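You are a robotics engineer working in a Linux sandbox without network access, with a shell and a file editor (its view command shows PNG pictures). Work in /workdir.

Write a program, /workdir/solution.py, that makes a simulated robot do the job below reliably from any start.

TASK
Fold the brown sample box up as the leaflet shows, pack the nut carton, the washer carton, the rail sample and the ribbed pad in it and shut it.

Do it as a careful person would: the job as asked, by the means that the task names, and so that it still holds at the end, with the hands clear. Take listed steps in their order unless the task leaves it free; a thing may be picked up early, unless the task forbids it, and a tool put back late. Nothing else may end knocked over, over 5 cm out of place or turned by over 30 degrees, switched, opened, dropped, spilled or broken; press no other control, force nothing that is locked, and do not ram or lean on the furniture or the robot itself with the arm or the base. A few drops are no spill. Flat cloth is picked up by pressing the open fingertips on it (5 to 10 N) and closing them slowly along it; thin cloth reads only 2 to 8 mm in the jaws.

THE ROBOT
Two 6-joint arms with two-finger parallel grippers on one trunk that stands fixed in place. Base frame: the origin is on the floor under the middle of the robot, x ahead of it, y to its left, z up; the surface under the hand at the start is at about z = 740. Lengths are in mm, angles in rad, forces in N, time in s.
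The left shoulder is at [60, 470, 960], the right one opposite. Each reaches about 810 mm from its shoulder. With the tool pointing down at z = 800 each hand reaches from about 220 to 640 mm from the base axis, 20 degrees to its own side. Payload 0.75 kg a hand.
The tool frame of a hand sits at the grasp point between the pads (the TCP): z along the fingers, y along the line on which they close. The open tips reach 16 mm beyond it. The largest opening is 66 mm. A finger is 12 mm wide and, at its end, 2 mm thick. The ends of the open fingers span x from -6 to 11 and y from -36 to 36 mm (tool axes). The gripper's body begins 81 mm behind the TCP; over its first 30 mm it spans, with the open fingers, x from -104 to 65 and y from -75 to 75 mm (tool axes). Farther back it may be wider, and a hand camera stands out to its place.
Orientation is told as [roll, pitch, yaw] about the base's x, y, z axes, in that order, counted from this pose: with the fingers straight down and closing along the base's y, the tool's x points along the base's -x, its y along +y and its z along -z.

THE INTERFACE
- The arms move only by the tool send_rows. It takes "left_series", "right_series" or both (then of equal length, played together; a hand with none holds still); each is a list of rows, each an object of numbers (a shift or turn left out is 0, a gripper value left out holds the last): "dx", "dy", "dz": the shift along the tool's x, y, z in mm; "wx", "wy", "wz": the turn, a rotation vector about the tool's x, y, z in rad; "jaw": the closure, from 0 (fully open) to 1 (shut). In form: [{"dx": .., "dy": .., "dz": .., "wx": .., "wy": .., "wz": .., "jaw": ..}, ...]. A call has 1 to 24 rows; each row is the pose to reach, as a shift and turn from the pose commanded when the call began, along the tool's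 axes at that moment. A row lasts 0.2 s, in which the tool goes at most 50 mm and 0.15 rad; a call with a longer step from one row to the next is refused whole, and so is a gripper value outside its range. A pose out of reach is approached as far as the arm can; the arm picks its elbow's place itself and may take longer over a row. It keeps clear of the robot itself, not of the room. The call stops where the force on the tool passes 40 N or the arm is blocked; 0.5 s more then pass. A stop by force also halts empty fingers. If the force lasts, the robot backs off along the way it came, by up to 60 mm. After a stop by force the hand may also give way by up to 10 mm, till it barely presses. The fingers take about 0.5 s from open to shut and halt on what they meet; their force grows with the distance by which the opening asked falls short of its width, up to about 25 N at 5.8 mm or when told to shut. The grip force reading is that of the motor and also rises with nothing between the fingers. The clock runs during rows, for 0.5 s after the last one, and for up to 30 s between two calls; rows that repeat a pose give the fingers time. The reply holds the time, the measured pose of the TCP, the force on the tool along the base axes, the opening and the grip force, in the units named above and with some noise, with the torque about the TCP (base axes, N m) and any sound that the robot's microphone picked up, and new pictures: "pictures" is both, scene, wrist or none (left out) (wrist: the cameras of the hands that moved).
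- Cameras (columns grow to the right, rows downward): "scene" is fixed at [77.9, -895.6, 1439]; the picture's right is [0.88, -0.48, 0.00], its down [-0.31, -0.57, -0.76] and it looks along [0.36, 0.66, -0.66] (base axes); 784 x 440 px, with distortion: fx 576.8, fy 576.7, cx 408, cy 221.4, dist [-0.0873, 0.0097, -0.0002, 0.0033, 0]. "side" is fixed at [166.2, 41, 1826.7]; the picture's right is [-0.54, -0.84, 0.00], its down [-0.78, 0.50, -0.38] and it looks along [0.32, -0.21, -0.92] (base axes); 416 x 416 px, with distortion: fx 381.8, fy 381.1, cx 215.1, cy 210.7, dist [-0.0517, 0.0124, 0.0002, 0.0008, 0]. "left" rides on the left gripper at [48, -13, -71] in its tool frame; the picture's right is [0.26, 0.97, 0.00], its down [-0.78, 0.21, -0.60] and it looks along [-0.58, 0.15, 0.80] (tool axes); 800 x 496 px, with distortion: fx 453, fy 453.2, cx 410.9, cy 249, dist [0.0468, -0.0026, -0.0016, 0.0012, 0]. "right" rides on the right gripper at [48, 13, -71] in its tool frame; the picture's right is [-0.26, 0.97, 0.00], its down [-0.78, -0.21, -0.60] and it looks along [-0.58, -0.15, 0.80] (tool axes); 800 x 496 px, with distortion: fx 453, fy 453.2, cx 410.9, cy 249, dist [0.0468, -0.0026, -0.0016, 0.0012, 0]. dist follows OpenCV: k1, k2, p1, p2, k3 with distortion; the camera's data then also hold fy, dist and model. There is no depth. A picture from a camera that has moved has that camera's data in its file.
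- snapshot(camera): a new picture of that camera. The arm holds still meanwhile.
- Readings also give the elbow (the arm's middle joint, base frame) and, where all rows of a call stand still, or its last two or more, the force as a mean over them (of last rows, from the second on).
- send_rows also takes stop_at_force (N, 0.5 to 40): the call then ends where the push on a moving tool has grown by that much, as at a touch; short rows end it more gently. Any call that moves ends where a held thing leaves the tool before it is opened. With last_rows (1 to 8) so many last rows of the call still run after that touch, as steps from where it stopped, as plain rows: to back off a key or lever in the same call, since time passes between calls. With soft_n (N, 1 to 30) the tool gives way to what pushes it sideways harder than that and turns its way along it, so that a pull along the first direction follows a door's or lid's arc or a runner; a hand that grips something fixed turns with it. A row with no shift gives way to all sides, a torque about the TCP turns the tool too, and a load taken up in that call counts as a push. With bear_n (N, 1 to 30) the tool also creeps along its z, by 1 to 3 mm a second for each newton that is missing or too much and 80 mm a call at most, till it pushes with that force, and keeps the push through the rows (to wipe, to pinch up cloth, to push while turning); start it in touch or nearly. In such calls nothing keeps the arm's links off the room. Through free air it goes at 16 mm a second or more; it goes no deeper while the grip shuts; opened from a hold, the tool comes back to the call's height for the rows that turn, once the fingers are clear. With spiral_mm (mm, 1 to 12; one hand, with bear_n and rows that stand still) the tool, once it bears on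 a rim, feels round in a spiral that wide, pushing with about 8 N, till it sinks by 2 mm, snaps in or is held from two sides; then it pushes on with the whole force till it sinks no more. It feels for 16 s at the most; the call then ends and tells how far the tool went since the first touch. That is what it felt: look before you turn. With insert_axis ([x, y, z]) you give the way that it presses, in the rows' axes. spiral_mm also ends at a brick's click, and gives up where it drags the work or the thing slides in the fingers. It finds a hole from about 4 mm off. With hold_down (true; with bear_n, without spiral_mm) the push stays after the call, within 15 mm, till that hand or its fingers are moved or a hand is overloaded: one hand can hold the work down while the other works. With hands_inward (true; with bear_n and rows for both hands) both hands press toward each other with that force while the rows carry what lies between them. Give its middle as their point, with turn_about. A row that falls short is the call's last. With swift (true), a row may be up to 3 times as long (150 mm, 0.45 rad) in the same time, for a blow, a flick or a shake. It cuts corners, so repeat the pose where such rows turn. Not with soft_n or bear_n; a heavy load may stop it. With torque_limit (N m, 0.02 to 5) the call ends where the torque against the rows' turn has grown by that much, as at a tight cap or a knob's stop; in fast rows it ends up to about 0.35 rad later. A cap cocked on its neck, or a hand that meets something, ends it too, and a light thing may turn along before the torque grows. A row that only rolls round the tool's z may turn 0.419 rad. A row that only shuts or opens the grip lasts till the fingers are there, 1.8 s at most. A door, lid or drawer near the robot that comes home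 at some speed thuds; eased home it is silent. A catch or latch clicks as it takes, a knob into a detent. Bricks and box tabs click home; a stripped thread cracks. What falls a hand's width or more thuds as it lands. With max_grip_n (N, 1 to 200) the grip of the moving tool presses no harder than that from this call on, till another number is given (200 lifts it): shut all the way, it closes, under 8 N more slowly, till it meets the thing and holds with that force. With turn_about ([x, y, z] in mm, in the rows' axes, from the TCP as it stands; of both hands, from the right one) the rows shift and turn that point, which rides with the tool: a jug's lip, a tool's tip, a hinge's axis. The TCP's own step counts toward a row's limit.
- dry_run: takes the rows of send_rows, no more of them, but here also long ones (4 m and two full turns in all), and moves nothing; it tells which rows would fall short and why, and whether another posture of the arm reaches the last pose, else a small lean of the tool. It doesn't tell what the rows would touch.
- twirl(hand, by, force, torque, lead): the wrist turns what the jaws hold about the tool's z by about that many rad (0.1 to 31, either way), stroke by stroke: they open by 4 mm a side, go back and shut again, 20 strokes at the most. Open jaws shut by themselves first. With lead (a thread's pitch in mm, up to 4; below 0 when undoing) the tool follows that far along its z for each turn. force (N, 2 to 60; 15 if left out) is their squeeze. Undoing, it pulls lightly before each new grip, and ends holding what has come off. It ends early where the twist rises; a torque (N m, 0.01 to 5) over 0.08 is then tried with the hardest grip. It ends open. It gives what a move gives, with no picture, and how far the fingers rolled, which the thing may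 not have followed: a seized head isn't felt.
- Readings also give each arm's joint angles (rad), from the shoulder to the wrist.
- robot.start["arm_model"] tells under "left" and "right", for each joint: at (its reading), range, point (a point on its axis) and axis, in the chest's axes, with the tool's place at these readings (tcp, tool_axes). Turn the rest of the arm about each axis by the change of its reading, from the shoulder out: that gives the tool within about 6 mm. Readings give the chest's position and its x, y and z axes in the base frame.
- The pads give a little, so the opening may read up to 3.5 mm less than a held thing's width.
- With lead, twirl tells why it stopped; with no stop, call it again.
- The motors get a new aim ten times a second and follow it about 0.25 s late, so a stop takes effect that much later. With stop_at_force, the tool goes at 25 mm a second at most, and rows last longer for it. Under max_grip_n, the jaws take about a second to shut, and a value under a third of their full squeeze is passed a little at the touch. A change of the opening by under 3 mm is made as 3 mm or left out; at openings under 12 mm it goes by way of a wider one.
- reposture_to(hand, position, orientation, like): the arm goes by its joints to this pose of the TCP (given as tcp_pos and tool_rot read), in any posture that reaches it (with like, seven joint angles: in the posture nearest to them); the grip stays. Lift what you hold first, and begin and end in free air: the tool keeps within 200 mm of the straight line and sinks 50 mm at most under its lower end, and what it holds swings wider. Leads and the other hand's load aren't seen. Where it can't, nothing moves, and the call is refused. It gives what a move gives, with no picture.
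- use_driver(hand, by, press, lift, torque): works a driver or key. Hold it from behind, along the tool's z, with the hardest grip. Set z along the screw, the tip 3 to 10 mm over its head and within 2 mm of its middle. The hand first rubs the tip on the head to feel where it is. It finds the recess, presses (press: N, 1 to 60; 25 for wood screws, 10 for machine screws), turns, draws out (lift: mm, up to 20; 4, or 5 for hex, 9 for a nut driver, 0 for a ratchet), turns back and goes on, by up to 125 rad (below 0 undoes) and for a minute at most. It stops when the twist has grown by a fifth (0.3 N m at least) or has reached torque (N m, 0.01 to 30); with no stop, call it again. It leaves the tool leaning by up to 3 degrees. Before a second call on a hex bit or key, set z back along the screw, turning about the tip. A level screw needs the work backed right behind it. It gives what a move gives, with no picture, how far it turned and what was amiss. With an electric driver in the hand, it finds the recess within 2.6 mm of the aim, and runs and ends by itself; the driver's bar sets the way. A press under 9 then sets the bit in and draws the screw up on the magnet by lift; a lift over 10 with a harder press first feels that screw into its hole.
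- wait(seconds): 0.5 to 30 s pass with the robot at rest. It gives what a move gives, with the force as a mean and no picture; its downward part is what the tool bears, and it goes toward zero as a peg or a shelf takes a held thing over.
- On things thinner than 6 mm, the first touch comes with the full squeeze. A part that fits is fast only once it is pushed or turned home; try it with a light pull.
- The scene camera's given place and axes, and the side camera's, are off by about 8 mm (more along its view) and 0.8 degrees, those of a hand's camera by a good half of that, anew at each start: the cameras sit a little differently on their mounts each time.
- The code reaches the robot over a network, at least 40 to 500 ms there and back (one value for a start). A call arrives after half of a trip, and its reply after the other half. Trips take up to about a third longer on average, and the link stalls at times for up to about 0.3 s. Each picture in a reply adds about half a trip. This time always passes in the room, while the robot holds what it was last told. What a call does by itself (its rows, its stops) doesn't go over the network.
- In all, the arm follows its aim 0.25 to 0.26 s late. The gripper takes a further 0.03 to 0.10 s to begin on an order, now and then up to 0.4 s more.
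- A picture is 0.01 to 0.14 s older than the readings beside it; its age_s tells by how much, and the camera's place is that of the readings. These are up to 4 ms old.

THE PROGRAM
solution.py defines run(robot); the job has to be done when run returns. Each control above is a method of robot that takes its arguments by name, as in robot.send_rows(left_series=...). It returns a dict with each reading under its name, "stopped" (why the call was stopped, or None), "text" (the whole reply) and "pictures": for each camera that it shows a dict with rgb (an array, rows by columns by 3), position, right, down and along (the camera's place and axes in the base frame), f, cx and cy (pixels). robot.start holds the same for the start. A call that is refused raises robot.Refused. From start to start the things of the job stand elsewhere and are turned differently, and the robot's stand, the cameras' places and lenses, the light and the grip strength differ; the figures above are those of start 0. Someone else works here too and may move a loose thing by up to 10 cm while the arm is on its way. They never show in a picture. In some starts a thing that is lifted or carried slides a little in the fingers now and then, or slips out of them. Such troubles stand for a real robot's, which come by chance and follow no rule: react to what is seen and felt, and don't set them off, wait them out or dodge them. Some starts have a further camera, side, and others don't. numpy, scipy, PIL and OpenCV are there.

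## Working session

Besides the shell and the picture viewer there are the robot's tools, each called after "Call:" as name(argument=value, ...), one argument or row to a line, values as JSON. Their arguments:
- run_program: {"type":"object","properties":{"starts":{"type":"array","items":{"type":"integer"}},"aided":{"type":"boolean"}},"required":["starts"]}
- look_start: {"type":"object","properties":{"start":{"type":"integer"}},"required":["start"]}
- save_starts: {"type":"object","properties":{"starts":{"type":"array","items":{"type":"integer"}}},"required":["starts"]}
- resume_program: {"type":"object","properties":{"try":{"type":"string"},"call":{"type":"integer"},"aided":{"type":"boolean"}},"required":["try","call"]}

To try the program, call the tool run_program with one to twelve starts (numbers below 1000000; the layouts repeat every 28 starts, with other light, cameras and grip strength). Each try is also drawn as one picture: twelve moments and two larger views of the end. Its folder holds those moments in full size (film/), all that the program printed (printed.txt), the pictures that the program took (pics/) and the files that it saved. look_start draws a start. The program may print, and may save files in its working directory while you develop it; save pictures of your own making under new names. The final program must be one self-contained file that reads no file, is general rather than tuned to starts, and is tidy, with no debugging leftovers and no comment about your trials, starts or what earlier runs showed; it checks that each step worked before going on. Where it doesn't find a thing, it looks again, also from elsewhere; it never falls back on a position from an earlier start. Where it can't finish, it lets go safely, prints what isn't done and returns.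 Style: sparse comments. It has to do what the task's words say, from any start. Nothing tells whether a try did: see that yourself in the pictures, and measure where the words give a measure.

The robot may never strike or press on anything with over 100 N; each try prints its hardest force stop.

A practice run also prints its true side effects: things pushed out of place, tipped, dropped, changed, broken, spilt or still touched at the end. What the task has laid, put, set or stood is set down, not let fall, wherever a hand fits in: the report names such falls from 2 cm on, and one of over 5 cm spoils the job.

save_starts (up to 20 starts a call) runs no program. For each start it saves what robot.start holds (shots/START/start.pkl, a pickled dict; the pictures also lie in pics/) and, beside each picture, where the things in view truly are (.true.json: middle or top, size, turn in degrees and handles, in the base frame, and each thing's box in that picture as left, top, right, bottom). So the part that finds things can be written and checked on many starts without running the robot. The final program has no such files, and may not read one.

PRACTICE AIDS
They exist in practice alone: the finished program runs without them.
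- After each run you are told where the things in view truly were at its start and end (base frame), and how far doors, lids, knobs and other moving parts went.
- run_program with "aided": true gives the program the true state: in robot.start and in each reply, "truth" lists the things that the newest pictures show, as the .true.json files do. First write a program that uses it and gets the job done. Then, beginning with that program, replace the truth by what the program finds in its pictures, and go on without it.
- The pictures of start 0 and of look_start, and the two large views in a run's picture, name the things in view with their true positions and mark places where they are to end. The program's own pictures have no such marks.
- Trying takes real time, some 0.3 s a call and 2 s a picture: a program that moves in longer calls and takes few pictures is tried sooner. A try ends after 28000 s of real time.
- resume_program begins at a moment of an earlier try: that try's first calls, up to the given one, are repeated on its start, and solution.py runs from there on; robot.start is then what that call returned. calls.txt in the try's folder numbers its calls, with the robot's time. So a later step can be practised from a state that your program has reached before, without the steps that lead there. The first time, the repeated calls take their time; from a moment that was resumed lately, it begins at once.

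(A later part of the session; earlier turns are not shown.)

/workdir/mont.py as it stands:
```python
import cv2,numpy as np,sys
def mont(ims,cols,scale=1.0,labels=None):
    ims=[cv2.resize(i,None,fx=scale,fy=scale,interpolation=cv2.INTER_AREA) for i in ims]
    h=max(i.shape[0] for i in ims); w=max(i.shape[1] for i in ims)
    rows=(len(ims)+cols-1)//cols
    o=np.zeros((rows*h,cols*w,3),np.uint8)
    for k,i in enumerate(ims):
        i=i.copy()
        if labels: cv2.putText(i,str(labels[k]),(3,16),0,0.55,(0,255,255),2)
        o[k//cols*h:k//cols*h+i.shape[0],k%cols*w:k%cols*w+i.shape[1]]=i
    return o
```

View /workdir/v/m.png

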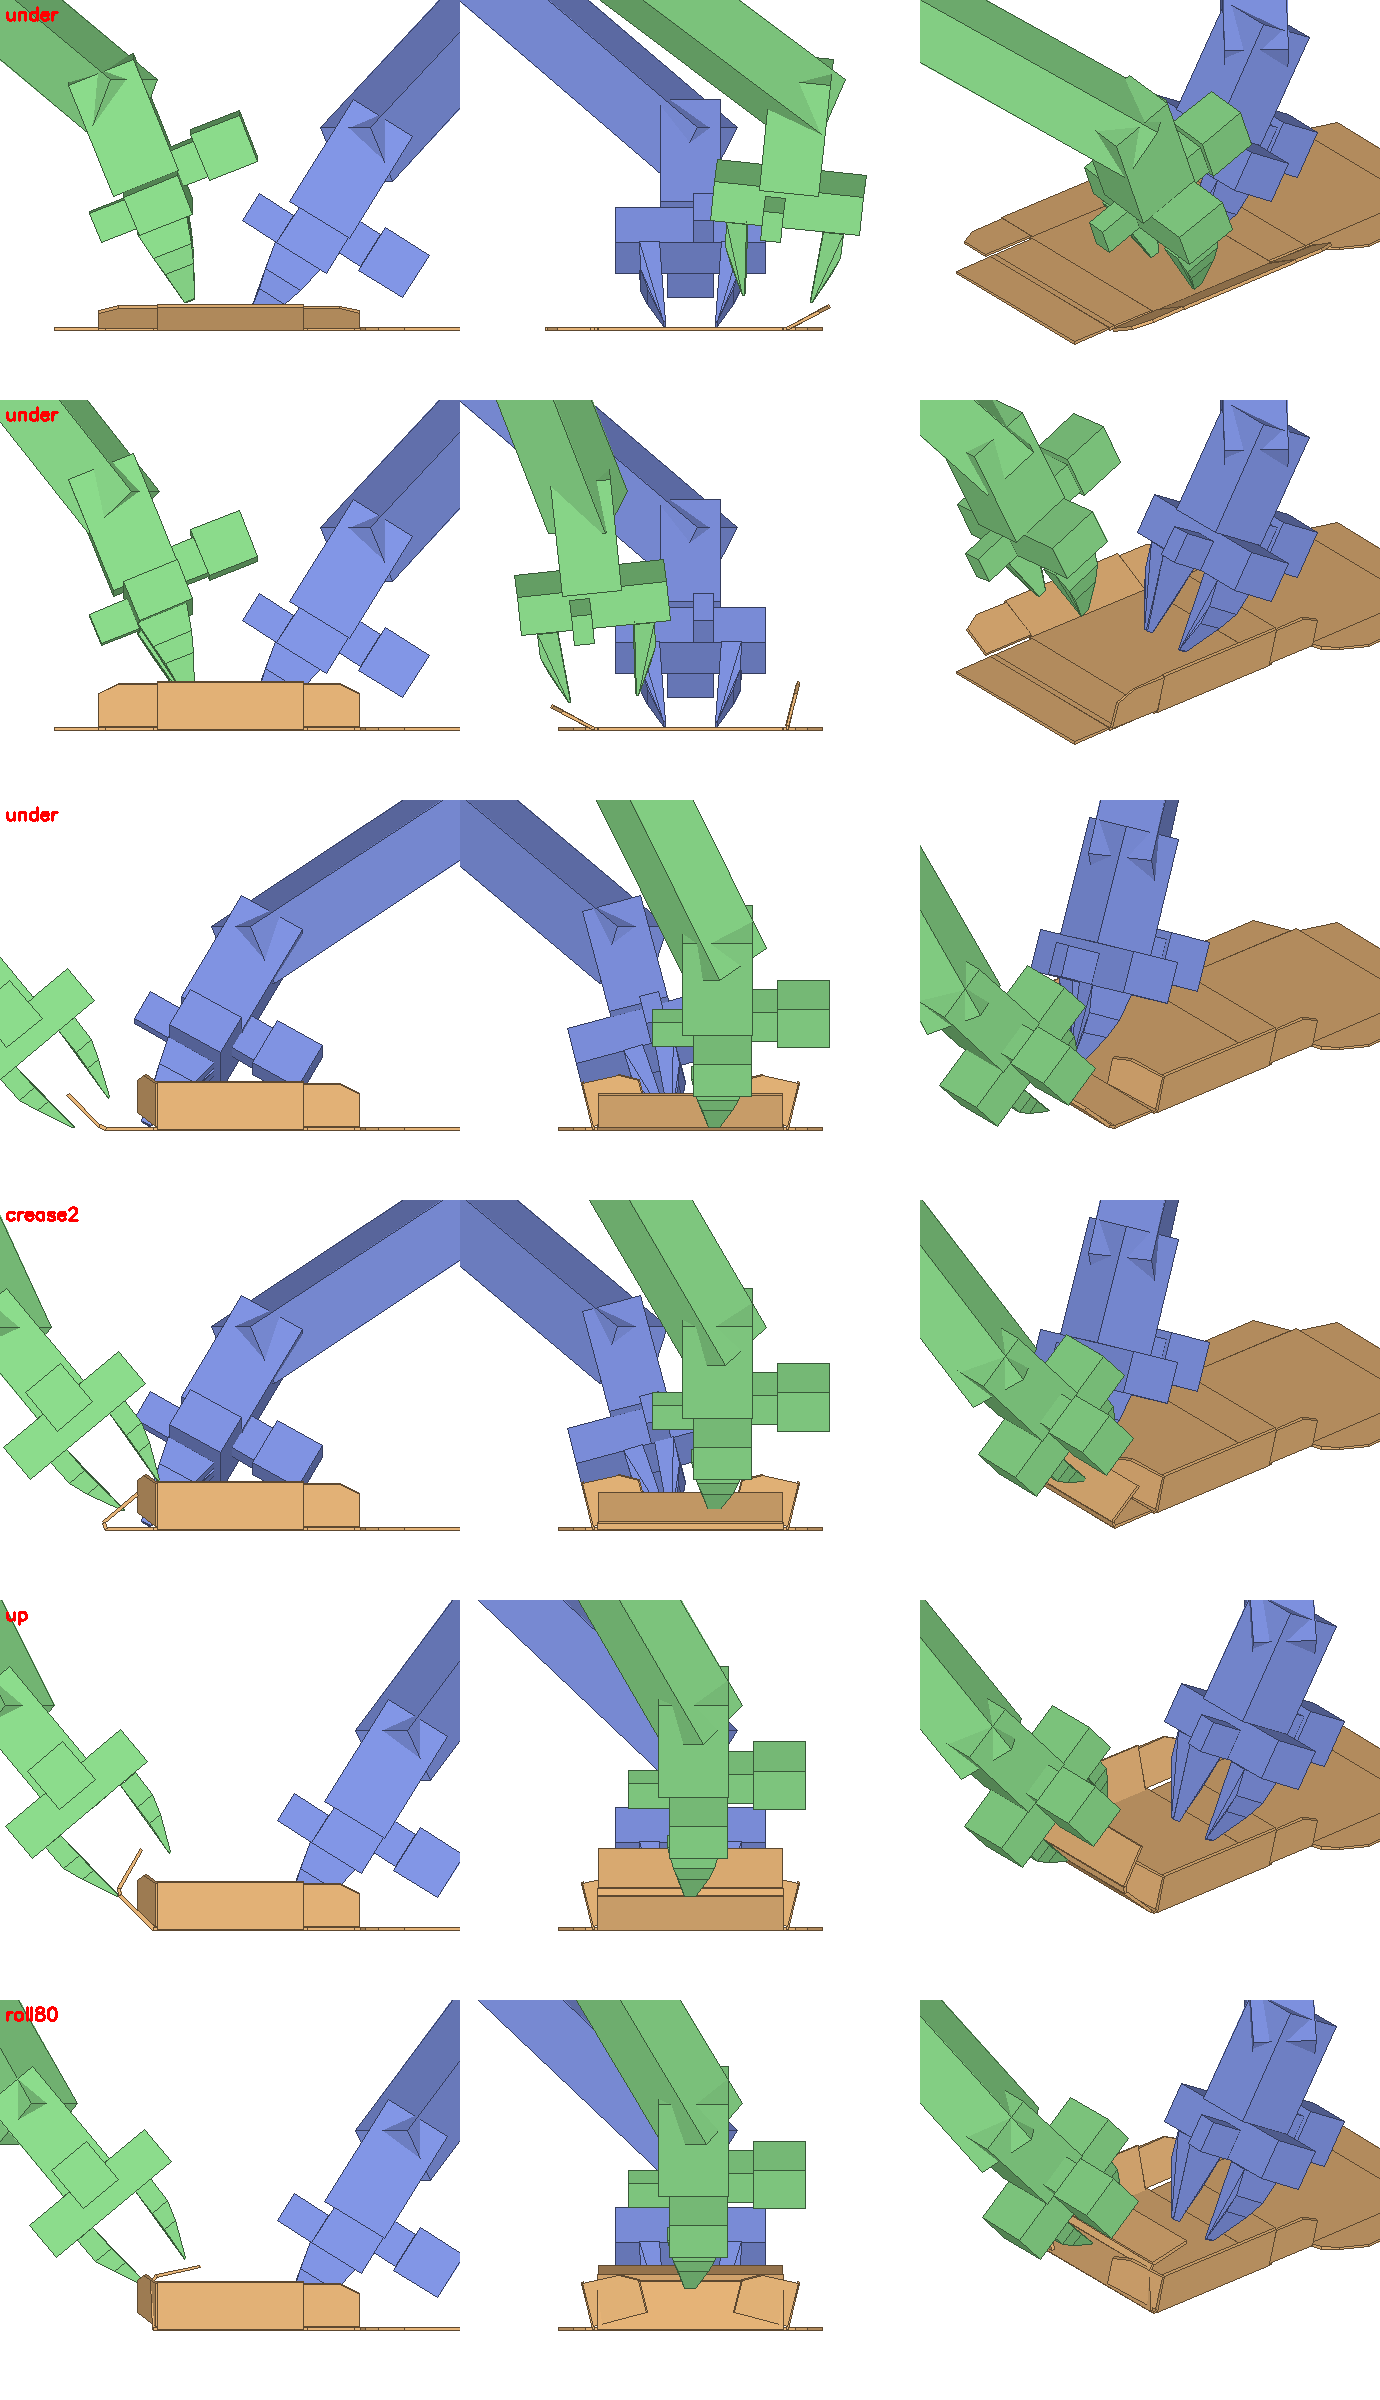

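```bash
cd /workdir; cat lib2.py; echo ------; cat exp.py
```

```text
import numpy as np, pickle, re
from scipy.spatial.transform import Rotation as Rot
R0=np.diag([-1.,1,-1])
KEYS=('dx','dy','dz','wx','wy','wz','jaw')
SG={'left':-1,'right':1}
TIP=np.array([2.6,0,16.])
FR=np.array([.0015,.016,.006,.002,.003,.003]); BIAS=np.array([0,.007,-.002,0,.003,0])
LOG=open('out.txt','w')
def say(*a): print(*a,file=LOG,flush=True)
def rv(w): return Rot.from_rotvec(w).as_matrix()
def lg(R): return Rot.from_matrix(R).as_rotvec()
def Rz(a): return rv([0,0,a])
def Ry(a): return rv([0,a,0])
def Rx(a): return rv([a,0,0])
def pose(r,h): return np.array(r[h+'_tcp_pos'],float), Rot.from_euler('xyz',r[h+'_tool_rot']).as_matrix()@R0
def tool(yaw,u=0,v=0):
    "hand leaning back toward +u, +v by so many degrees"
    return Ry(np.radians(u))@Rx(-np.radians(v))@Rz(np.radians(yaw))@R0
def chain(h,q):
    s=SG[h]; sh=np.array([60,-470*s,960.]); A0=Rz(s*q[0]); A=A0@Ry(q[1]); e=sh+A@[59.6,0,300]; B=A@Ry(q[2]); w=e+B@[0,0,300]; Cc=B@Rz(s*q[3]); R=Cc@Ry(q[4])@Rz(s*q[5])
    return np.array([sh,sh,e,w,w,w]),np.array([[0,0,s],A0[:,1],A0[:,1],s*B[:,2],Cc[:,1],s*R[:,2]]),R
def fk(h,q):
    o,a,R=chain(h,q); return o[3]+200*R[:,2],R
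def ik(h,p,R):
    s=SG[h]; w=p-200*R[:,2]-[60,-470*s,960]; r=np.hypot(w[0],w[1]); d=np.linalg.norm(w); L=np.hypot(59.6,300); b=np.arctan2(59.6,300)
    c=(d*d-L*L-9e4)/(600*L)
    if c>1: raise ValueError(f'{h} unreachable {p.round()} {d:.0f}')
    g=np.arccos(c); q1=np.arctan2(r,w[2])-np.arctan2(300*np.sin(g),L+300*c)-b; q2=g+b; y=np.arctan2(w[1],w[0])
    M=(Rz(y)@Ry(q1+q2)).T@R
    return np.array([s*y,q1,q2,s*np.arctan2(M[1,2],M[0,2]),np.arccos(M[2,2]),s*np.arctan2(M[2,1],-M[2,0])])
QLO=np.array([-3.05,-1.815,.3,-3.05,-1.83,-3.05])+.02; QHI=np.array([3.05,1.22,3.1,3.05,2.2,3.05])-.02
KP=np.array([60,330,380,22,70,8.])
def jac(h,q,pt):
    o,a,R=chain(h,q); return np.cross(a,pt-o)/1e3
def drop(R,f): return 4.3*abs(R[2,0])+(max(-2*f*R[2,1]-R[2,2]*-1.0,0) if f else 2*abs(R[2,1]))
def W(p=None,R=None,w=None,F=None,f=None): return dict(p=p,R=R,w=w,F=F,f=f)
class Bot:
    "all targets: box frame, tip point"
    def __init__(s,robot,off,box):
        s.robot=robot; s.r=robot.start; s.off=off; s.C={h:list(pose(s.r,h)) for h in SG}; s.log=[]
        s.w={h:float(np.clip(s.r[h+'_gripper_width'],0,66)) for h in SG}
        s.setbox(box); s.T={h:list(s.true(h)) for h in SG}; s.fr={h:np.zeros(6) for h in SG}; s.ang={}; s.F={h:np.zeros(3) for h in SG}; s.f={h:0 for h in SG}; s.exp={}
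    def setbox(s,box): s.bp=np.array([box[0],box[1],740.]); s.bR=Rz(np.radians(box[2]))
    def true(s,h):
        p,R=fk(h,ik(h,*pose(s.r,h))+s.off[h]); return p+R@TIP,R
    def where(s,h):
        f=s.f[h]; p,R=s.true(h); return s.bR.T@(p+R[:,1]*f*s.r[h+'_gripper_width']/2-s.bp-[0,0,drop(R,f)])
    def rec(s,r,tag=''):
        s.r=r; d={k:v for k,v in r.items() if k!='pictures'}; d['pictures']={c:{k:v for k,v in p.items() if k!='rgb'} for c,p in r.get('pictures',{}).items()}
        d['tag']=tag; d['C']={h:list(s.C[h]) for h in SG}; s.log.append(d)
        for l in r['text'].split('\n'):
            if l and not re.match(r'(time_s|left_|right_|chest |taken|\w+ joints allow)',l): say('   !',l[:300])
        if r.get('stopped'): say('   STOP',r['stopped'])
        if r.get('truth'):
            t=r['truth']; t=t['things'] if isinstance(t,dict) else t
            o=[]
            for x in t:
                n=x['name'][17:]
                if 'now' in x and abs(x['now']-s.ang.get(n,0))>0.9: o.append(f"{n}={x['now']:.0f}"); s.ang[n]=x['now']
                if x['name']=='brown sample box':
                    k=f"box {x['centre']} {x['yaw']} tilt {x['tilt']}"
                    if k!=s.ang.get('box'): o.append(k); s.ang['box']=k
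                    s.truebox=x
            say('      truth',', '.join(o))
    def snap(s,c='side'):
        r=s.robot.snapshot(camera=c); old=s.r; s.rec(r); s.r=old if 'left_tcp_pos' not in r else r
    def save(s): pickle.dump(s.log,open('log.pkl','wb'))
    def move(s,step=30,turn=0.12,tag='',hold=0,**kw):
        paths={h:kw.pop(h) for h in SG if h in kw}; seq={}; tg={h:[(*s.T[h],s.w[h])] for h in SG}
        for h,ws in paths.items():
            p0,Ra=s.T[h]; w0=s.w[h]; out=[]; q0=ik(h,p0-Ra@TIP,Ra); tg[h]=[]
            for x in ws:
                R=Ra if x['R'] is None else s.bR@x['R']; w=w0 if x['w'] is None else x['w']; f=s.f[h]=s.f[h] if x['f'] is None else x['f']
                p=p0 if x['p'] is None else s.bp+s.bR@np.array(x['p'],float)-R[:,1]*f*w/2+[0,0,drop(R,f)]
                F0=s.F[h]; F1=s.F[h]=F0 if x['F'] is None else s.bR@np.array(x['F'],float)
                qa=ik(h,p0-Ra@TIP,Ra); qb=ik(h,p-R@TIP,R); a=lg(Ra.T@R); far=np.linalg.norm(a)>.8 or np.linalg.norm(p-p0)>150
                n=max(int(np.ceil(max(np.linalg.norm(p-p0)/step,np.linalg.norm(a)/turn,np.linalg.norm(F1-F0)/3,abs(w-w0)/25,np.abs(qb-qa).max()/turn*far))),1)
                for k in range(1,n+1):
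                    t=k/n; Rk=fk(h,qa+(qb-qa)*t)[1] if far else Ra@rv(a*t); pk=p0+(p-p0)*t; wk=w0+(w-w0)*t
                    q=ik(h,pk-Rk@TIP,Rk); s.fr[h]=np.clip(s.fr[h]+(q-q0)/.002,-1,1); q0=q
                    qc=q-s.off[h]+FR*s.fr[h]-BIAS+jac(h,q,pk+Rk[:,1]*f*wk/2)@(F0+(F1-F0)*t)/KP
                    if (qc<QLO).any() or (qc>QHI).any(): raise ValueError(f'{tag} {h} limit {qc.round(2)}')
                    out.append((*fk(h,qc),1-wk/66)); tg[h].append((pk,Rk,wk))
                p0,Ra,w0=p,R,w
            seq[h]=out; s.T[h]=[p0,Ra]; s.w[h]=w0
        n=max(map(len,seq.values()))+hold
        for h in seq: seq[h]+=[seq[h][-1]]*(n-len(seq[h]))
        if hasattr(type(s.robot),'check'): s.robot.check(s,tag,tg)
        pic=kw.pop('pictures','none')
        for a in range(0,n,24):
            args={}
            for h in seq:
                p0,Ra=s.C[h]; args[h+'_series']=[dict(zip(KEYS,map(float,[*(Ra.T@(p-p0)),*lg(Ra.T@R),j]))) for p,R,j in seq[h][a:a+24]]
                p,R,j=seq[h][a:a+24][-1]; s.C[h]=[p,R]
            r=s.robot.send_rows(**args,**kw,pictures=pic if a+24>=n else 'none')
            if r['stopped'] or a+24>=n:
                s.r=r
                for h in seq:
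                    p,R=s.true(h); say(f"{tag} t={r['time_s']} {h[0]} at {s.where(h).round(1)} lag {(s.bR.T@(p-s.T[h][0])).round(1)} {np.degrees(np.linalg.norm(lg(R@s.T[h][1].T))):.1f}deg F {(s.bR.T@r[h+'_ft_force']).round()} w {r[h+'_gripper_width']}")
            s.rec(r,tag)
            if r['stopped'] or 'out of reach' in r['text']: raise RuntimeError('stopped')
        return r
OFF24={'left':np.array([-0.0016,0.007,-0.013,-0.0024,0.0237,-0.0034]),'right':np.array([0.0226,0.0026,-0.0011,-0.0568,-0.0142,0.0312])}
------
Z=np.array([0,0,1.])
def arcpt(o,n,a,r,Fr=0,Ft=0,**k):
    a=np.radians(a); e=n*np.cos(a)+Z*np.sin(a); t=Z*np.cos(a)-n*np.sin(a)
    return W(o+1.4*Z+r*e-1.4*t,F=Ft*t-Fr*e,**k)
def lift(b,h,o,n,L,R,f,top=60,P=10,M=2):
    g='left' if h=='right' else 'right'; o=np.array([*o,0.]); n=np.array([*n,0.]); Fh=b.bR.T@b.F[g]
    b.move(**{h:[W(o+n*(L+6)+Z*70,R,66,(0,0,0),f),W(o+n*(L+6)+Z*10)]},tag='near')
    b.move(**{h:[W(o+n*(L+4)),W(F=-3*Z)]},step=3,tag='down')
    b.move(**{h:[W(o+n*L,F=-P*n-2*Z)],g:[W(F=Fh+.5*P*n)]},step=2,tag='push')
    for A in np.linspace(5,top,8).reshape(2,4): b.move(**{h:[arcpt(o,n,a,L,P,min(a/20,1)*M) for a in A]},step=L/12,tag='lift',pictures='wrist')
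    b.move(**{h:[W(o+n*(L+7)+Z*L*np.sin(np.radians(top))*.85,F=(0,0,0))],g:[W(F=Fh)]},step=8,tag='back',pictures='wrist')
def side(b,s):
    n=np.array([s,0,0.]); R=tool(90,6*s,-22); o=np.array([96.3*s,-5,0])
    lift(b,'right',o[:2],n[:2],48.6,R,-s)
    o=np.array([96.3*s,-40,0]); nm=('right' if s>0 else 'left')+' side'; b.exp[nm]=28
    b.move(right=[W(o+n*u+Z*z) for u,z in ((56,30),(56,8),(46,8),(38,16),(24,28))],step=6,tag='under')
    b.exp[nm]=135
    b.move(right=[arcpt(o,n,a,36,0,3) for a in np.linspace(65,150,7)],step=6,tag='over',pictures='both')
    b.exp[nm]=76
    b.move(right=[arcpt(o,n,a,36) for a in np.linspace(130,70,4)]+[W(o+n*25+Z*75)],step=10,tag='off',pictures='both')
def ear(b,h,s,e,R,f):
    nm=('right' if s>0 else 'left')+(' back' if e>0 else ' front')+' ear'
    o=np.array([100*s,73.3*e,0])
    def pt(a,r=42,z=13,F=0):
        a=np.radians(a); d=np.array([-s*np.sin(a),e*np.cos(a),0]); t=np.array([-s*np.cos(a),-e*np.sin(a),0]); return W(o+r*d+Z*z-t*4*abs(np.sin(a)),R,66,F*t,f)
    b.move(**{h:[pt(-32,47,70),pt(-32,47)]},tag='ear near')
    b.exp[nm]=45
    b.move(**{h:[pt(a,F=a/30) for a in np.linspace(0,45,4)]},step=7,tag='ear45',pictures='wrist')
    b.exp[nm]=90
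    b.move(**{h:[pt(a,F=2) for a in np.linspace(60,90,3)]},step=7,tag='ear90',pictures='wrist')
    b.exp[nm]=130
    b.move(**{h:[pt(a,F=3) for a in np.linspace(105,135,3)]},step=7,tag='ear',pictures='both')
    b.exp[nm]=72
    b.move(**{h:[pt(90),pt(50),pt(50,50,75)]},step=12,tag='ear off',pictures='both')
def hold(b,h,p,R,w,F=22):
    b.move(**{h:[W((*p,70),R,w,(0,0,0),0),W((*p,10))]},tag='hold over')
    b.move(**{h:[W((*p,3)),W(F=(0,0,-F))]},step=3,tag='hold')
def curl(a,b_,c,back=0):
    d=lambda x:np.array([0,-np.cos(np.radians(x)),np.sin(np.radians(x))])
    return np.array([0,-76.6,1.4])+48*d(a)+6.9*d(a+b_)+(44.6-back)*d(a+b_+c)-1.4*d(a+b_+c+90)
def setexp(b,a,c): b.exp.update({'front wall':a,'wall top':c/2,'inner wall':c/2})
def front(b):
    lift(b,'right',(0,-128),(0,-1),48,tool(0,0,-12),-1,top=55,P=10,M=1.5)
    U=24; n=np.array([0,-1.,0]); setexp(b,0,16)
    b.move(right=[W((U,-190,10),tool(0,8,-40),44)],left=[W(F=(0,0,0)),W((0,20,15)),W((-18,-60,15),tool(90,-15,30),0),W((-20,-84,12))],tag='rehold2')
    b.move(left=[W((-20,-84,3)),W(F=(0,0,-18))],step=4,tag='hold')
    setexp(b,0,45)
    b.move(right=[W((U,-182,2),tool(0,0,-40)),W((U,-156,3))],step=6,tag='under',pictures='wrist')
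    o=np.array([U,-125.5,0]); setexp(b,0,90)
    b.move(right=[arcpt(o,n,a,r,0,a/20) for a,r in ((20,30),(40,28),(60,27),(80,27))],step=5,tag='crease',pictures='wrist')
    setexp(b,0,140)
    b.move(right=[arcpt(o,n,a,r,0,4) for a,r in ((100,27),(120,27),(140,27))],step=5,tag='crease2',pictures='both')
    setexp(b,0,75)
    b.move(right=[arcpt(o,n,a,30) for a in (110,80,50)]+[W((U,-165,15))],step=10,tag='off',pictures='both')
    b.move(right=[W((0,-150,8),w=66)],left=[W(F=(0,0,0)),W((-18,-75,15)),W((0,0,15),tool(90,0,32),50),W((0,55,12))],tag='rehold3')
    b.move(left=[W((0,55,3)),W(F=(0,0,-22))],right=[W((0,-134,0)),W(F=(0,0,-2))],step=4,tag='hold')
    o=np.array([0,-76.6,0])
    b.move(right=[W((0,-125,0),F=(0,9,-1))],left=[W(F=(0,-4,-22))],step=3,tag='push',pictures='wrist')
    setexp(b,45,75)
    b.move(right=[arcpt(o,n,a,48,9,min(a/8,3)) for a in (5,15,25,35,45)],step=4,tag='up',pictures='wrist')
    setexp(b,87,75)
    b.move(right=[arcpt(o,n,a,r,fr,3) for a,r,fr in ((55,46,6),(65,44,3),(76,42,0),(86,42,0))],left=[W(F=(0,0,-22))],step=5,tag='up90',pictures='both')
    for c,z,lean,w,fz in ((80,42,40,44,0),(100,38,22,42,3),(125,28,12,36,4),(150,18,4,26,4),(170,16,0,16,3)):
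        setexp(b,88,c); b.move(right=[W((0,-79.5,z),tool(0,0,-lean),w,(0,1,-fz))],step=4,turn=.07,tag=f'roll{c}',pictures='wrist')
    setexp(b,90,180)
    b.move(right=[W((0,-73,16),w=10,F=(0,0,-2),f=0),W(w=0)],step=5,tag='pinch',hold=3,pictures='both')
    b.move(right=[W(w=40,F=(0,0,0)),W((0,-73,90))],step=15,tag='open',pictures='both')
def run(robot):
    b=Bot(robot,OFF24,(402,-45,-8.0))
    try:
        b.move(left=[W((-40,200,160),tool(90,0,20),66)],right=[W((60,-220,160),tool(90),66)],tag='go')
        hold(b,'left',(0,20),tool(90,0,32),50)
        side(b,1)
        b.move(right=[W((0,-90,75),f=0)],tag='cross')
        side(b,-1)
        ear(b,'right',-1,-1,tool(90,-3,-30),1)
        ear(b,'right',1,-1,tool(90,3,-30),-1)
        front(b)
        b.snap('side')
    finally: b.save()
```

```bash
cd /workdir; cat col.py; echo -----; cat fake.py; echo -----; cat last.sh; echo ----; cat show.py
```

```text
import numpy as np, cv2, itertools
from scipy.spatial import ConvexHull
from scipy.spatial.transform import Rotation as Rot
def rv(w): return Rot.from_rotvec(w).as_matrix()
class Hull:
    def __init__(s,name,V,sp=5):
        s.name=name; s.V=V=np.array(V,float); h=ConvexHull(V); E=np.unique(h.equations.round(6),axis=0); s.E=E
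        on=np.abs(V@E[:,:3].T+E[:,3])<1e-3; s.faces=[]; pts=[]
        for k in range(len(E)):
            i=np.where(on[:,k])[0]; c=V[i].mean(0); a=V[i[0]]-c; b=np.cross(E[k,:3],a); i=i[np.argsort(np.arctan2((V[i]-c)@b,(V[i]-c)@a))]; s.faces.append(i)
            for m,n in zip(i,np.roll(i,1)):
                if m<n: pts.append(np.linspace(V[m],V[n],int(np.linalg.norm(V[m]-V[n])/sp)+2))
        s.P=np.vstack(pts); s.c=V.mean(0); s.r=np.linalg.norm(V-s.c,axis=1).max()
def bx(x,y,z): return list(itertools.product(x,y,z))
def finger(sg): return Hull('finger'+'+-'[sg<0],[(x,sg*y,z) for z,xs,ys in((16,(-1.6,6.8),(0,.3)),(15,(-2,8.4),(.1,2.2)),(-20,(-15,15),(3.5,18)),(-40,(-21,20),(5,25)),(-68,(-27,26),(6,26))) for x in xs for y in ys],3)
FING={1:finger(1),-1:finger(-1)}
BODY=[Hull('rail',bx((-34,24),(-75,75),(-110,-68))),Hull('mount',bx((-112,-60),(-23,23),(-138,-88))),Hull('bracket',bx((-60,-30),(-18,18),(-130,-92))),Hull('wrist',bx((-35,35),(-30,30),(-230,-110)))]
STALK={s:Hull('stalk',bx((24,65),(13*s-10,13*s+10),(-100,-68))) for s in (1,-1)}
FORE=Hull('fore',bx((-32,32),(-32,32),(-20,320)),10)
PLAT=Hull('platform',bx((-200,180),(-700,700),(600,833)),15)
def hand(h,p,R,w,elbow=None):
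    o=[(FING[s],p+R[:,1]*s*w/2,R) for s in (1,-1)]+[(b,p,R) for b in BODY+[STALK[1 if h=='right' else -1]]]
    if elbow is not None:
        z=(p-200*R[:,2]-elbow); z/=np.linalg.norm(z); y=np.cross([0,0,1],z); y/=np.linalg.norm(y); o.append((FORE,elbow,np.c_[np.cross(y,z),y,z]))
    return o
def rect(u0,u1,v0,v1): return [(u0,v0),(u1,v0),(u1,v1),(u0,v1)]
PAN={'floor':(None,None,None,rect(-96.3,96.3,-76.6,76.6)),
 'front wall':('floor',(0,-76.6),(-1,0),rect(-93,93,-124.6,-76.6)),'wall top':('front wall',(0,-124.6),(-1,0),rect(-93,93,-131.5,-124.6)),'inner wall':('wall top',(0,-131.5),(-1,0),rect(-92,92,-176.1,-131.5)),
 'back wall':('floor',(0,76.6),(1,0),rect(-92,92,76.6,124.5)),'lid':('back wall',(0,124.5),(1,0),rect(-92,92,124.5,267.6)),'lid flap':('lid',(0,267.6),(1,0),[(-86.9,267.6),(86.9,267.6),(75.2,306.9),(-75.2,306.9)])}
for n,s in (('right',1),('left',-1)):
    m=lambda P:[(s*u,v) for u,v in P]
    PAN[n+' side']=('floor',(96.3*s,0),(0,-s),m(rect(96.3,144.9,-73.3,73.3)))
    PAN[n+' front ear']=(n+' side',(0,-73.3),(-1,0),m([(99.5,-73.3),(143,-73.3),(143,-111.8),(133,-131.8),(99.5,-131.8)]))
    PAN[n+' back ear']=(n+' side',(0,73.3),(1,0),m([(99.4,73.3),(142.4,73.3),(142.4,108.7),(132.4,128.6),(99.4,128.6)]))
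    PAN[n+' lid wing']=('lid',(92*s,0),(0,-s),m([(91.9,130.5),(104.6,135),(117.4,148.2),(131.6,174.1),(131.6,245.2),(92.4,260.6)]))
PH={n:Hull(n,[(u,v,z) for u,v in P[3] for z in (0,3)]) for n,P in PAN.items()}
def box(bp,bR,ang):
    T={}
    for n,(par,o,ax,_) in PAN.items():
        if par is None: T[n]=(bp,bR); continue
        p,R=T[par]; o=np.array([*o,1.4]); Q=rv(np.radians(ang.get(n,0))*np.array([*ax,0.])); T[n]=(p+R@(o-Q@o),R@Q)
    return [(PH[n],*T[n]) for n in PAN]
def d1(a,b):
    P=(a[0].P@a[2].T+a[1]-b[1])@b[2]; return (P@b[0].E[:,:3].T+b[0].E[:,3]).max(1).min()
def dist(A,B,lim=40):
    o={}
    for a in A:
        for b in B:
            if np.linalg.norm(a[1]+a[2]@a[0].c-b[1]-b[2]@b[0].c)-a[0].r-b[0].r<lim:
                d=min(d1(a,b),d1(b,a))
                if d<lim: o[a[0].name,b[0].name]=d
    return o
def low(A): return {a[0].name:(a[0].V@a[2][2]+a[1][2]).min()-740 for a in A}
def draw(groups,c,az,el,sc=1.3,size=(460,400)):
    a,e=np.radians([az,el]); d=-np.array([np.cos(e)*np.cos(a),np.cos(e)*np.sin(a),np.sin(e)]); r=np.array([-np.sin(a),np.cos(a),0]); dn=np.cross(d,r)
    im=np.full((size[1],size[0],3),255,np.uint8); zb=np.full(im.shape[:2],1e9); Y,X=np.mgrid[:size[1],:size[0]]
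    for G,col in groups:
        for H,p,R in G:
            V=H.V@R.T+p-c; U=np.c_[V@r*sc+size[0]/2,V@dn*sc+size[1]/2]
            for E,f in zip(H.E,H.faces):
                n=R@E[:3]
                if n@d>-1e-3: continue
                m=np.zeros(im.shape[:2],np.uint8); q=U[f].round().astype(np.int32); cv2.fillConvexPoly(m,q,1); cv2.polylines(m,[q],True,2)
                z=(n@V[f[0]]-(X-size[0]/2)/sc*(n@r)-(Y-size[1]/2)/sc*(n@dn))/(n@d); z=np.clip(z,(V[f]@d).min(),(V[f]@d).max()); k=(m>0)&(z<zb+.5)
                zb[k]=z[k]; im[k]=np.array(col)*(.55-.45*n@d); im[k&(m==2)]=np.array(col)*.4
    return im
-----
import pickle,sys,numpy as np,runpy,os,cv2
import col
G=runpy.run_path('solution.py'); pose,rv,Rot,R0,SG,TIP=[G[k] for k in 'pose rv Rot R0 SG TIP'.split()]
SHOW=sys.argv[2:]; ims=[]
class Fake:
    def __init__(s,st):
        s.start=pickle.load(open(f'/workdir/shots/{st}/start.pkl','rb')); s.C={h:pose(s.start,h) for h in SG}; s.r=dict(s.start); s.r['pictures']={}; s.r['text']=''
    def check(s,b,tag,tg):
        n=max(map(len,tg.values())); res={}; B=col.box(b.bp,b.bR,b.exp)
        def put(d,pre,lim):
            for k,v in d.items():
                k=pre+(k if isinstance(k,str) else '/'.join(k))
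                if v<lim: res[k]=min(v,res.get(k,99))
        for i in sorted(set(list(range(0,n,2))+[n-1])):
            H={}
            for h in SG:
                p,R,w=tg[h][min(i,len(tg[h])-1)]; p=p-R@TIP; H[h]=col.hand(h,p,R,w,G['chain'](h,G['ik'](h,p,R))[0][2])
                if i<len(tg[h]):
                    put(col.dist(H[h],[(col.PLAT,np.zeros(3),np.eye(3))]),h[0]+':',20); put(col.low(H[h][2:]),h[0]+':low ',30); put(col.dist(H[h][2:],B),h[0]+':',12)
                    if i==n-1: put(col.dist(H[h][:2],B[1:]),h[0]+':',4)
            put(col.dist(H['left'],H['right']),'LR:',22)
        if res: print(tag,' '.join(f'{k}={v:.0f}' for k,v in sorted(res.items(),key=lambda x:x[1])[:7]))
        if tag in SHOW:
            g=[(B,(120,180,230)),(H['left'],(230,150,130)),(H['right'],(140,220,140))]; a=np.degrees(np.arctan2(b.bR[1,0],b.bR[0,0]))
            im=np.hstack([col.draw(g,b.bp+[0,0,z],a+az,el,1.0) for az,el,z in ((0,0,130),(-90,0,130),(-40,30,60))]); cv2.putText(im,tag,(5,20),0,.6,(0,0,255),2); ims.append(im)
    def send_rows(s,**k):
        r=dict(s.r)
        for h in SG:
            if h+'_series' in k:
                a=np.array([[0]*6]+[[w[x] for x in ('dx','dy','dz','wx','wy','wz')] for w in k[h+'_series']],float); Q=Rot.from_rotvec(a[:,3:])
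                if np.linalg.norm(np.diff(a[:,:3],axis=0),axis=1).max()>50 or (Q[:-1].inv()*Q[1:]).magnitude().max()>.15: print('TOO LONG ROW',h,np.linalg.norm(np.diff(a[:,:3],axis=0),axis=1).max(),(Q[:-1].inv()*Q[1:]).magnitude().max())
                w=k[h+'_series'][-1]; p,R=s.C[h]; s.C[h]=p,R=p+R@[w['dx'],w['dy'],w['dz']],R@rv([w['wx'],w['wy'],w['wz']])
                r[h+'_tcp_pos']=p; r[h+'_tool_rot']=Rot.from_matrix(R@R0).as_euler('xyz'); r[h+'_gripper_width']=66*(1-w['jaw'])
        s.r=r; return r
    def __getattr__(s,n): return lambda **k:s.r
try: G['run'](Fake(int(sys.argv[1])))
finally:
    if ims: cv2.imwrite('v/m.png',np.vstack(ims))
-----
d=$(ls -d runs/* | tail -1); echo $d; grep -v -E "truth $|^ t=|^K " $d/out.txt; ls $d/pics | grep png | sed 's/.png//' | tr '\n' ' '
----
import sys,glob
from mont import *
d=sorted(glob.glob('runs/*'))[-1] if sys.argv[1]=='-' else glob.glob(f'runs/{sys.argv[1]}*')[0]
cols=int(sys.argv[2]); sc=float(sys.argv[3]); ims=[]
for x in sys.argv[4:]:
    im=cv2.imread(glob.glob(f'{d}/pics/{x}*.png')[0])
    if 'sc' not in x and 'si' not in x: im=im[::-1,::-1]
    ims.append((255*(im/255)**.8).astype(np.uint8))
cv2.imwrite('v/m.png',mont(ims,cols,sc,sys.argv[4:]))
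```

```bash
cd /workdir; sed -i 's/tool(90,-15,30),0)/tool(90,-5,30),0)/' exp.py; cat lib2.py exp.py > solution.py; python3 fake.py 24
```

```text
down r:finger-/right side=4
push r:finger-/right side=-0
lift LR:stalk/rail=18
lift LR:stalk/finger+=15 LR:stalk/rail=18
back LR:stalk/finger+=22
over r:finger-/right side=-1 LR:stalk/mount=21
near r:rail/platform=12
down r:finger+/left side=4 r:rail/platform=12
push r:finger+/left side=-0 r:rail/platform=13
lift r:rail/platform=16
back r:rail/platform=14
under r:rail/platform=7
over r:finger+/left side=-1
ear45 r:finger+/left front ear=-1
ear90 r:finger+/left front ear=-1
ear r:finger+/left front ear=-5
ear45 r:finger-/right front ear=-1
ear90 r:finger-/right front ear=-1
ear r:finger-/right front ear=-5
down r:finger-/inner wall=4
push r:finger-/inner wall=-0
rehold2 l:rail/left side=10
hold l:finger+/front wall=0 l:finger-/front wall=0 l:rail/left side=7
under l:rail/left side=7
crease r:finger-/inner wall=1 l:rail/left side=7 LR:stalk/finger+=14
crease2 r:finger-/inner wall=-1 l:rail/left side=7 LR:stalk/finger+=10 LR:stalk/rail=11 LR:finger-/finger+=14 LR:rail/finger+=15 LR:stalk/stalk=21
off r:finger+/inner wall=3 l:rail/left side=7 LR:stalk/finger+=11 LR:stalk/rail=16 LR:finger-/finger+=16 LR:rail/finger+=18
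rehold3 l:rail/left side=7 LR:stalk/finger+=14
push r:finger-/wall top=-1 r:finger-/inner wall=-1 r:finger-/front wall=0
up r:finger-/wall top=-0 r:finger-/front wall=0 r:finger-/inner wall=4
up90 r:finger-/front wall=1
roll80 r:finger-/front wall=0
roll100 r:finger-/front wall=0 r:finger+/inner wall=3
roll125 r:finger+/inner wall=-1 r:finger-/front wall=1
roll150 r:finger+/inner wall=-1 r:finger-/front wall=1
roll170 r:finger+/inner wall=-1 r:finger-/front wall=1 r:finger-/wall top=3
pinch r:finger-/front wall=-3 r:finger+/inner wall=-2 r:finger-/wall top=-1 r:finger+/wall top=-1 r:finger-/inner wall=2 r:finger+/front wall=2
```

Call:
run_program(
  starts=[24],
  aided=true,
)

```text
start 24: the program ran to its end; ended at 144 s after 57 calls; force stops 0; side effects: sb box is still touched; sb box inner is still touched; picture: runs/025_start24/film.png
truly, at the start (base frame, mm): brown sample box middle [402.0, -45.0, 741.0], turned -8.0 degrees; nut carton middle [432.0, 356.0, 749.0], turned 172.0 degrees; brown sample box inside top [402.0, -43.0, 743.0], turned -8.0 degrees; washer carton middle [293.0, 285.0, 749.0], turned -59.0 degrees; rail sample middle [441.0, -330.0, 750.0], turned -111.0 degrees; ribbed pad middle [659.0, -319.0, 749.0], turned 154.0 degrees; brown sample box left front ear middle [268.0, -130.0, 741.0], turned to -0.0 degrees (shut 90.0, open 0.0); brown sample box front wall middle [388.0, -145.0, 741.0], turned to -0.0 degrees (shut 90.0, open 0.0); brown sample box wall top middle [384.0, -172.0, 741.0], turned to -0.0 degrees (shut 90.0, open 0.0); brown sample box inner wall middle [381.0, -198.0, 741.0], turned to 0.0 degrees (shut 90.0, open 0.0); brown sample box left side middle [282.0, -28.0, 741.0],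 turned to 0.0 degrees (shut 90.0, open 0.0); brown sample box left back ear middle [296.0, 71.0, 741.0], turned to 0.0 degrees (shut 90.0, open 0.0); brown sample box right front ear middle [507.0, -162.0, 741.0], turned to -0.0 degrees (shut 90.0, open 0.0); brown sample box left lid wing middle [319.0, 168.0, 741.0], turned to 0.0 degrees (shut 90.0, open 0.0); brown sample box right side middle [521.0, -61.0, 741.0], turned to 0.0 degrees (shut 90.0, open 0.0); brown sample box back wall middle [415.0, 55.0, 741.0], turned to -0.0 degrees (shut 90.0, open 0.0)
truly, at the end (base frame, mm): brown sample box middle [394.0, -34.0, 741.0], turned -4.0 degrees; nut carton middle [432.0, 356.0, 749.0], turned 172.0 degrees; brown sample box inside top [394.0, -32.0, 743.0], turned -4.0 degrees; washer carton middle [293.0, 285.0, 749.0], turned -59.0 degrees; rail sample middle [441.0, -330.0, 750.0], turned -111.0 degrees; ribbed pad middle [659.0, -319.0, 749.0], turned 154.0 degrees; brown sample box inner wall middle [386.0, -134.0, 814.0], turned to 6.0 degrees (shut 90.0, open 0.0); brown sample box back wall middle [401.0, 66.0, 742.0], turned to 0.2 degrees (shut 90.0, open 0.0); brown sample box wall top middle [386.0, -133.0, 788.0], turned to 19.0 degrees (shut 90.0, open 0.0); brown sample box front wall middle [387.0, -122.0, 763.0], turned to 62.5 degrees (shut 90.0, open 0.0); brown sample box right front ear middle [472.0, -122.0, 776.0], turned to 73.5 degrees (shut 90.0, open 0.0); brown sample box right back ear middle [510.0, 58.0, 762.0], turned to -1.0 degrees (shut 90.0, open 0.0); brown sample box right side middle [502.0, -42.0, 762.0], turned to 59.2 degrees (shut 90.0, open 0.0); brown sample box left front ear middle [309.0, -106.0, 775.0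], turned to 79.1 degrees (shut 90.0, open 0.0); brown sample box left back ear middle [295.0, 74.0, 763.0], turned to -2.4 degrees (shut 90.0, open 0.0); brown sample box left side middle [288.0, -26.0, 764.0], turned to 67.1 degrees (shut 90.0, open 0.0)
truly, parts that move: brown sample box left front ear turns from 90 (shut) to 0 (open) degrees: -0 at the start, -9.8 to 153 on the way, 79.1 at the end; brown sample box front wall turns from 90 (shut) to 0 (open) degrees: -0 at the start, -0.1 to 86.5 on the way, 62.5 at the end; brown sample box wall top turns from 90 (shut) to 0 (open) degrees: -0 at the start, -0 to 35.8 on the way, 19 at the end; brown sample box inner wall turns from 90 (shut) to 0 (open) degrees: 0 at the start, 0 to 18.2 on the way, 6 at the end; brown sample box left side turns from 90 (shut) to 0 (open) degrees: 0 at the start, 0 to 140.4 on the way, 67.1 at the end; brown sample box left back ear turns from 90 (shut) to 0 (open) degrees: 0 at the start, -9.7 to 0.1 on the way, -2.4 at the end; brown sample box right front ear turns from 90 (shut) to 0 (open) degrees: -0 at the start, -2.3 to 136.9 on the way, 73.5 at the end; brown sample box left lid wing turns from 90 (shut) to 0 (open) degrees: 0 at the start, 0 to 0 on the way, 0 at the end
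```

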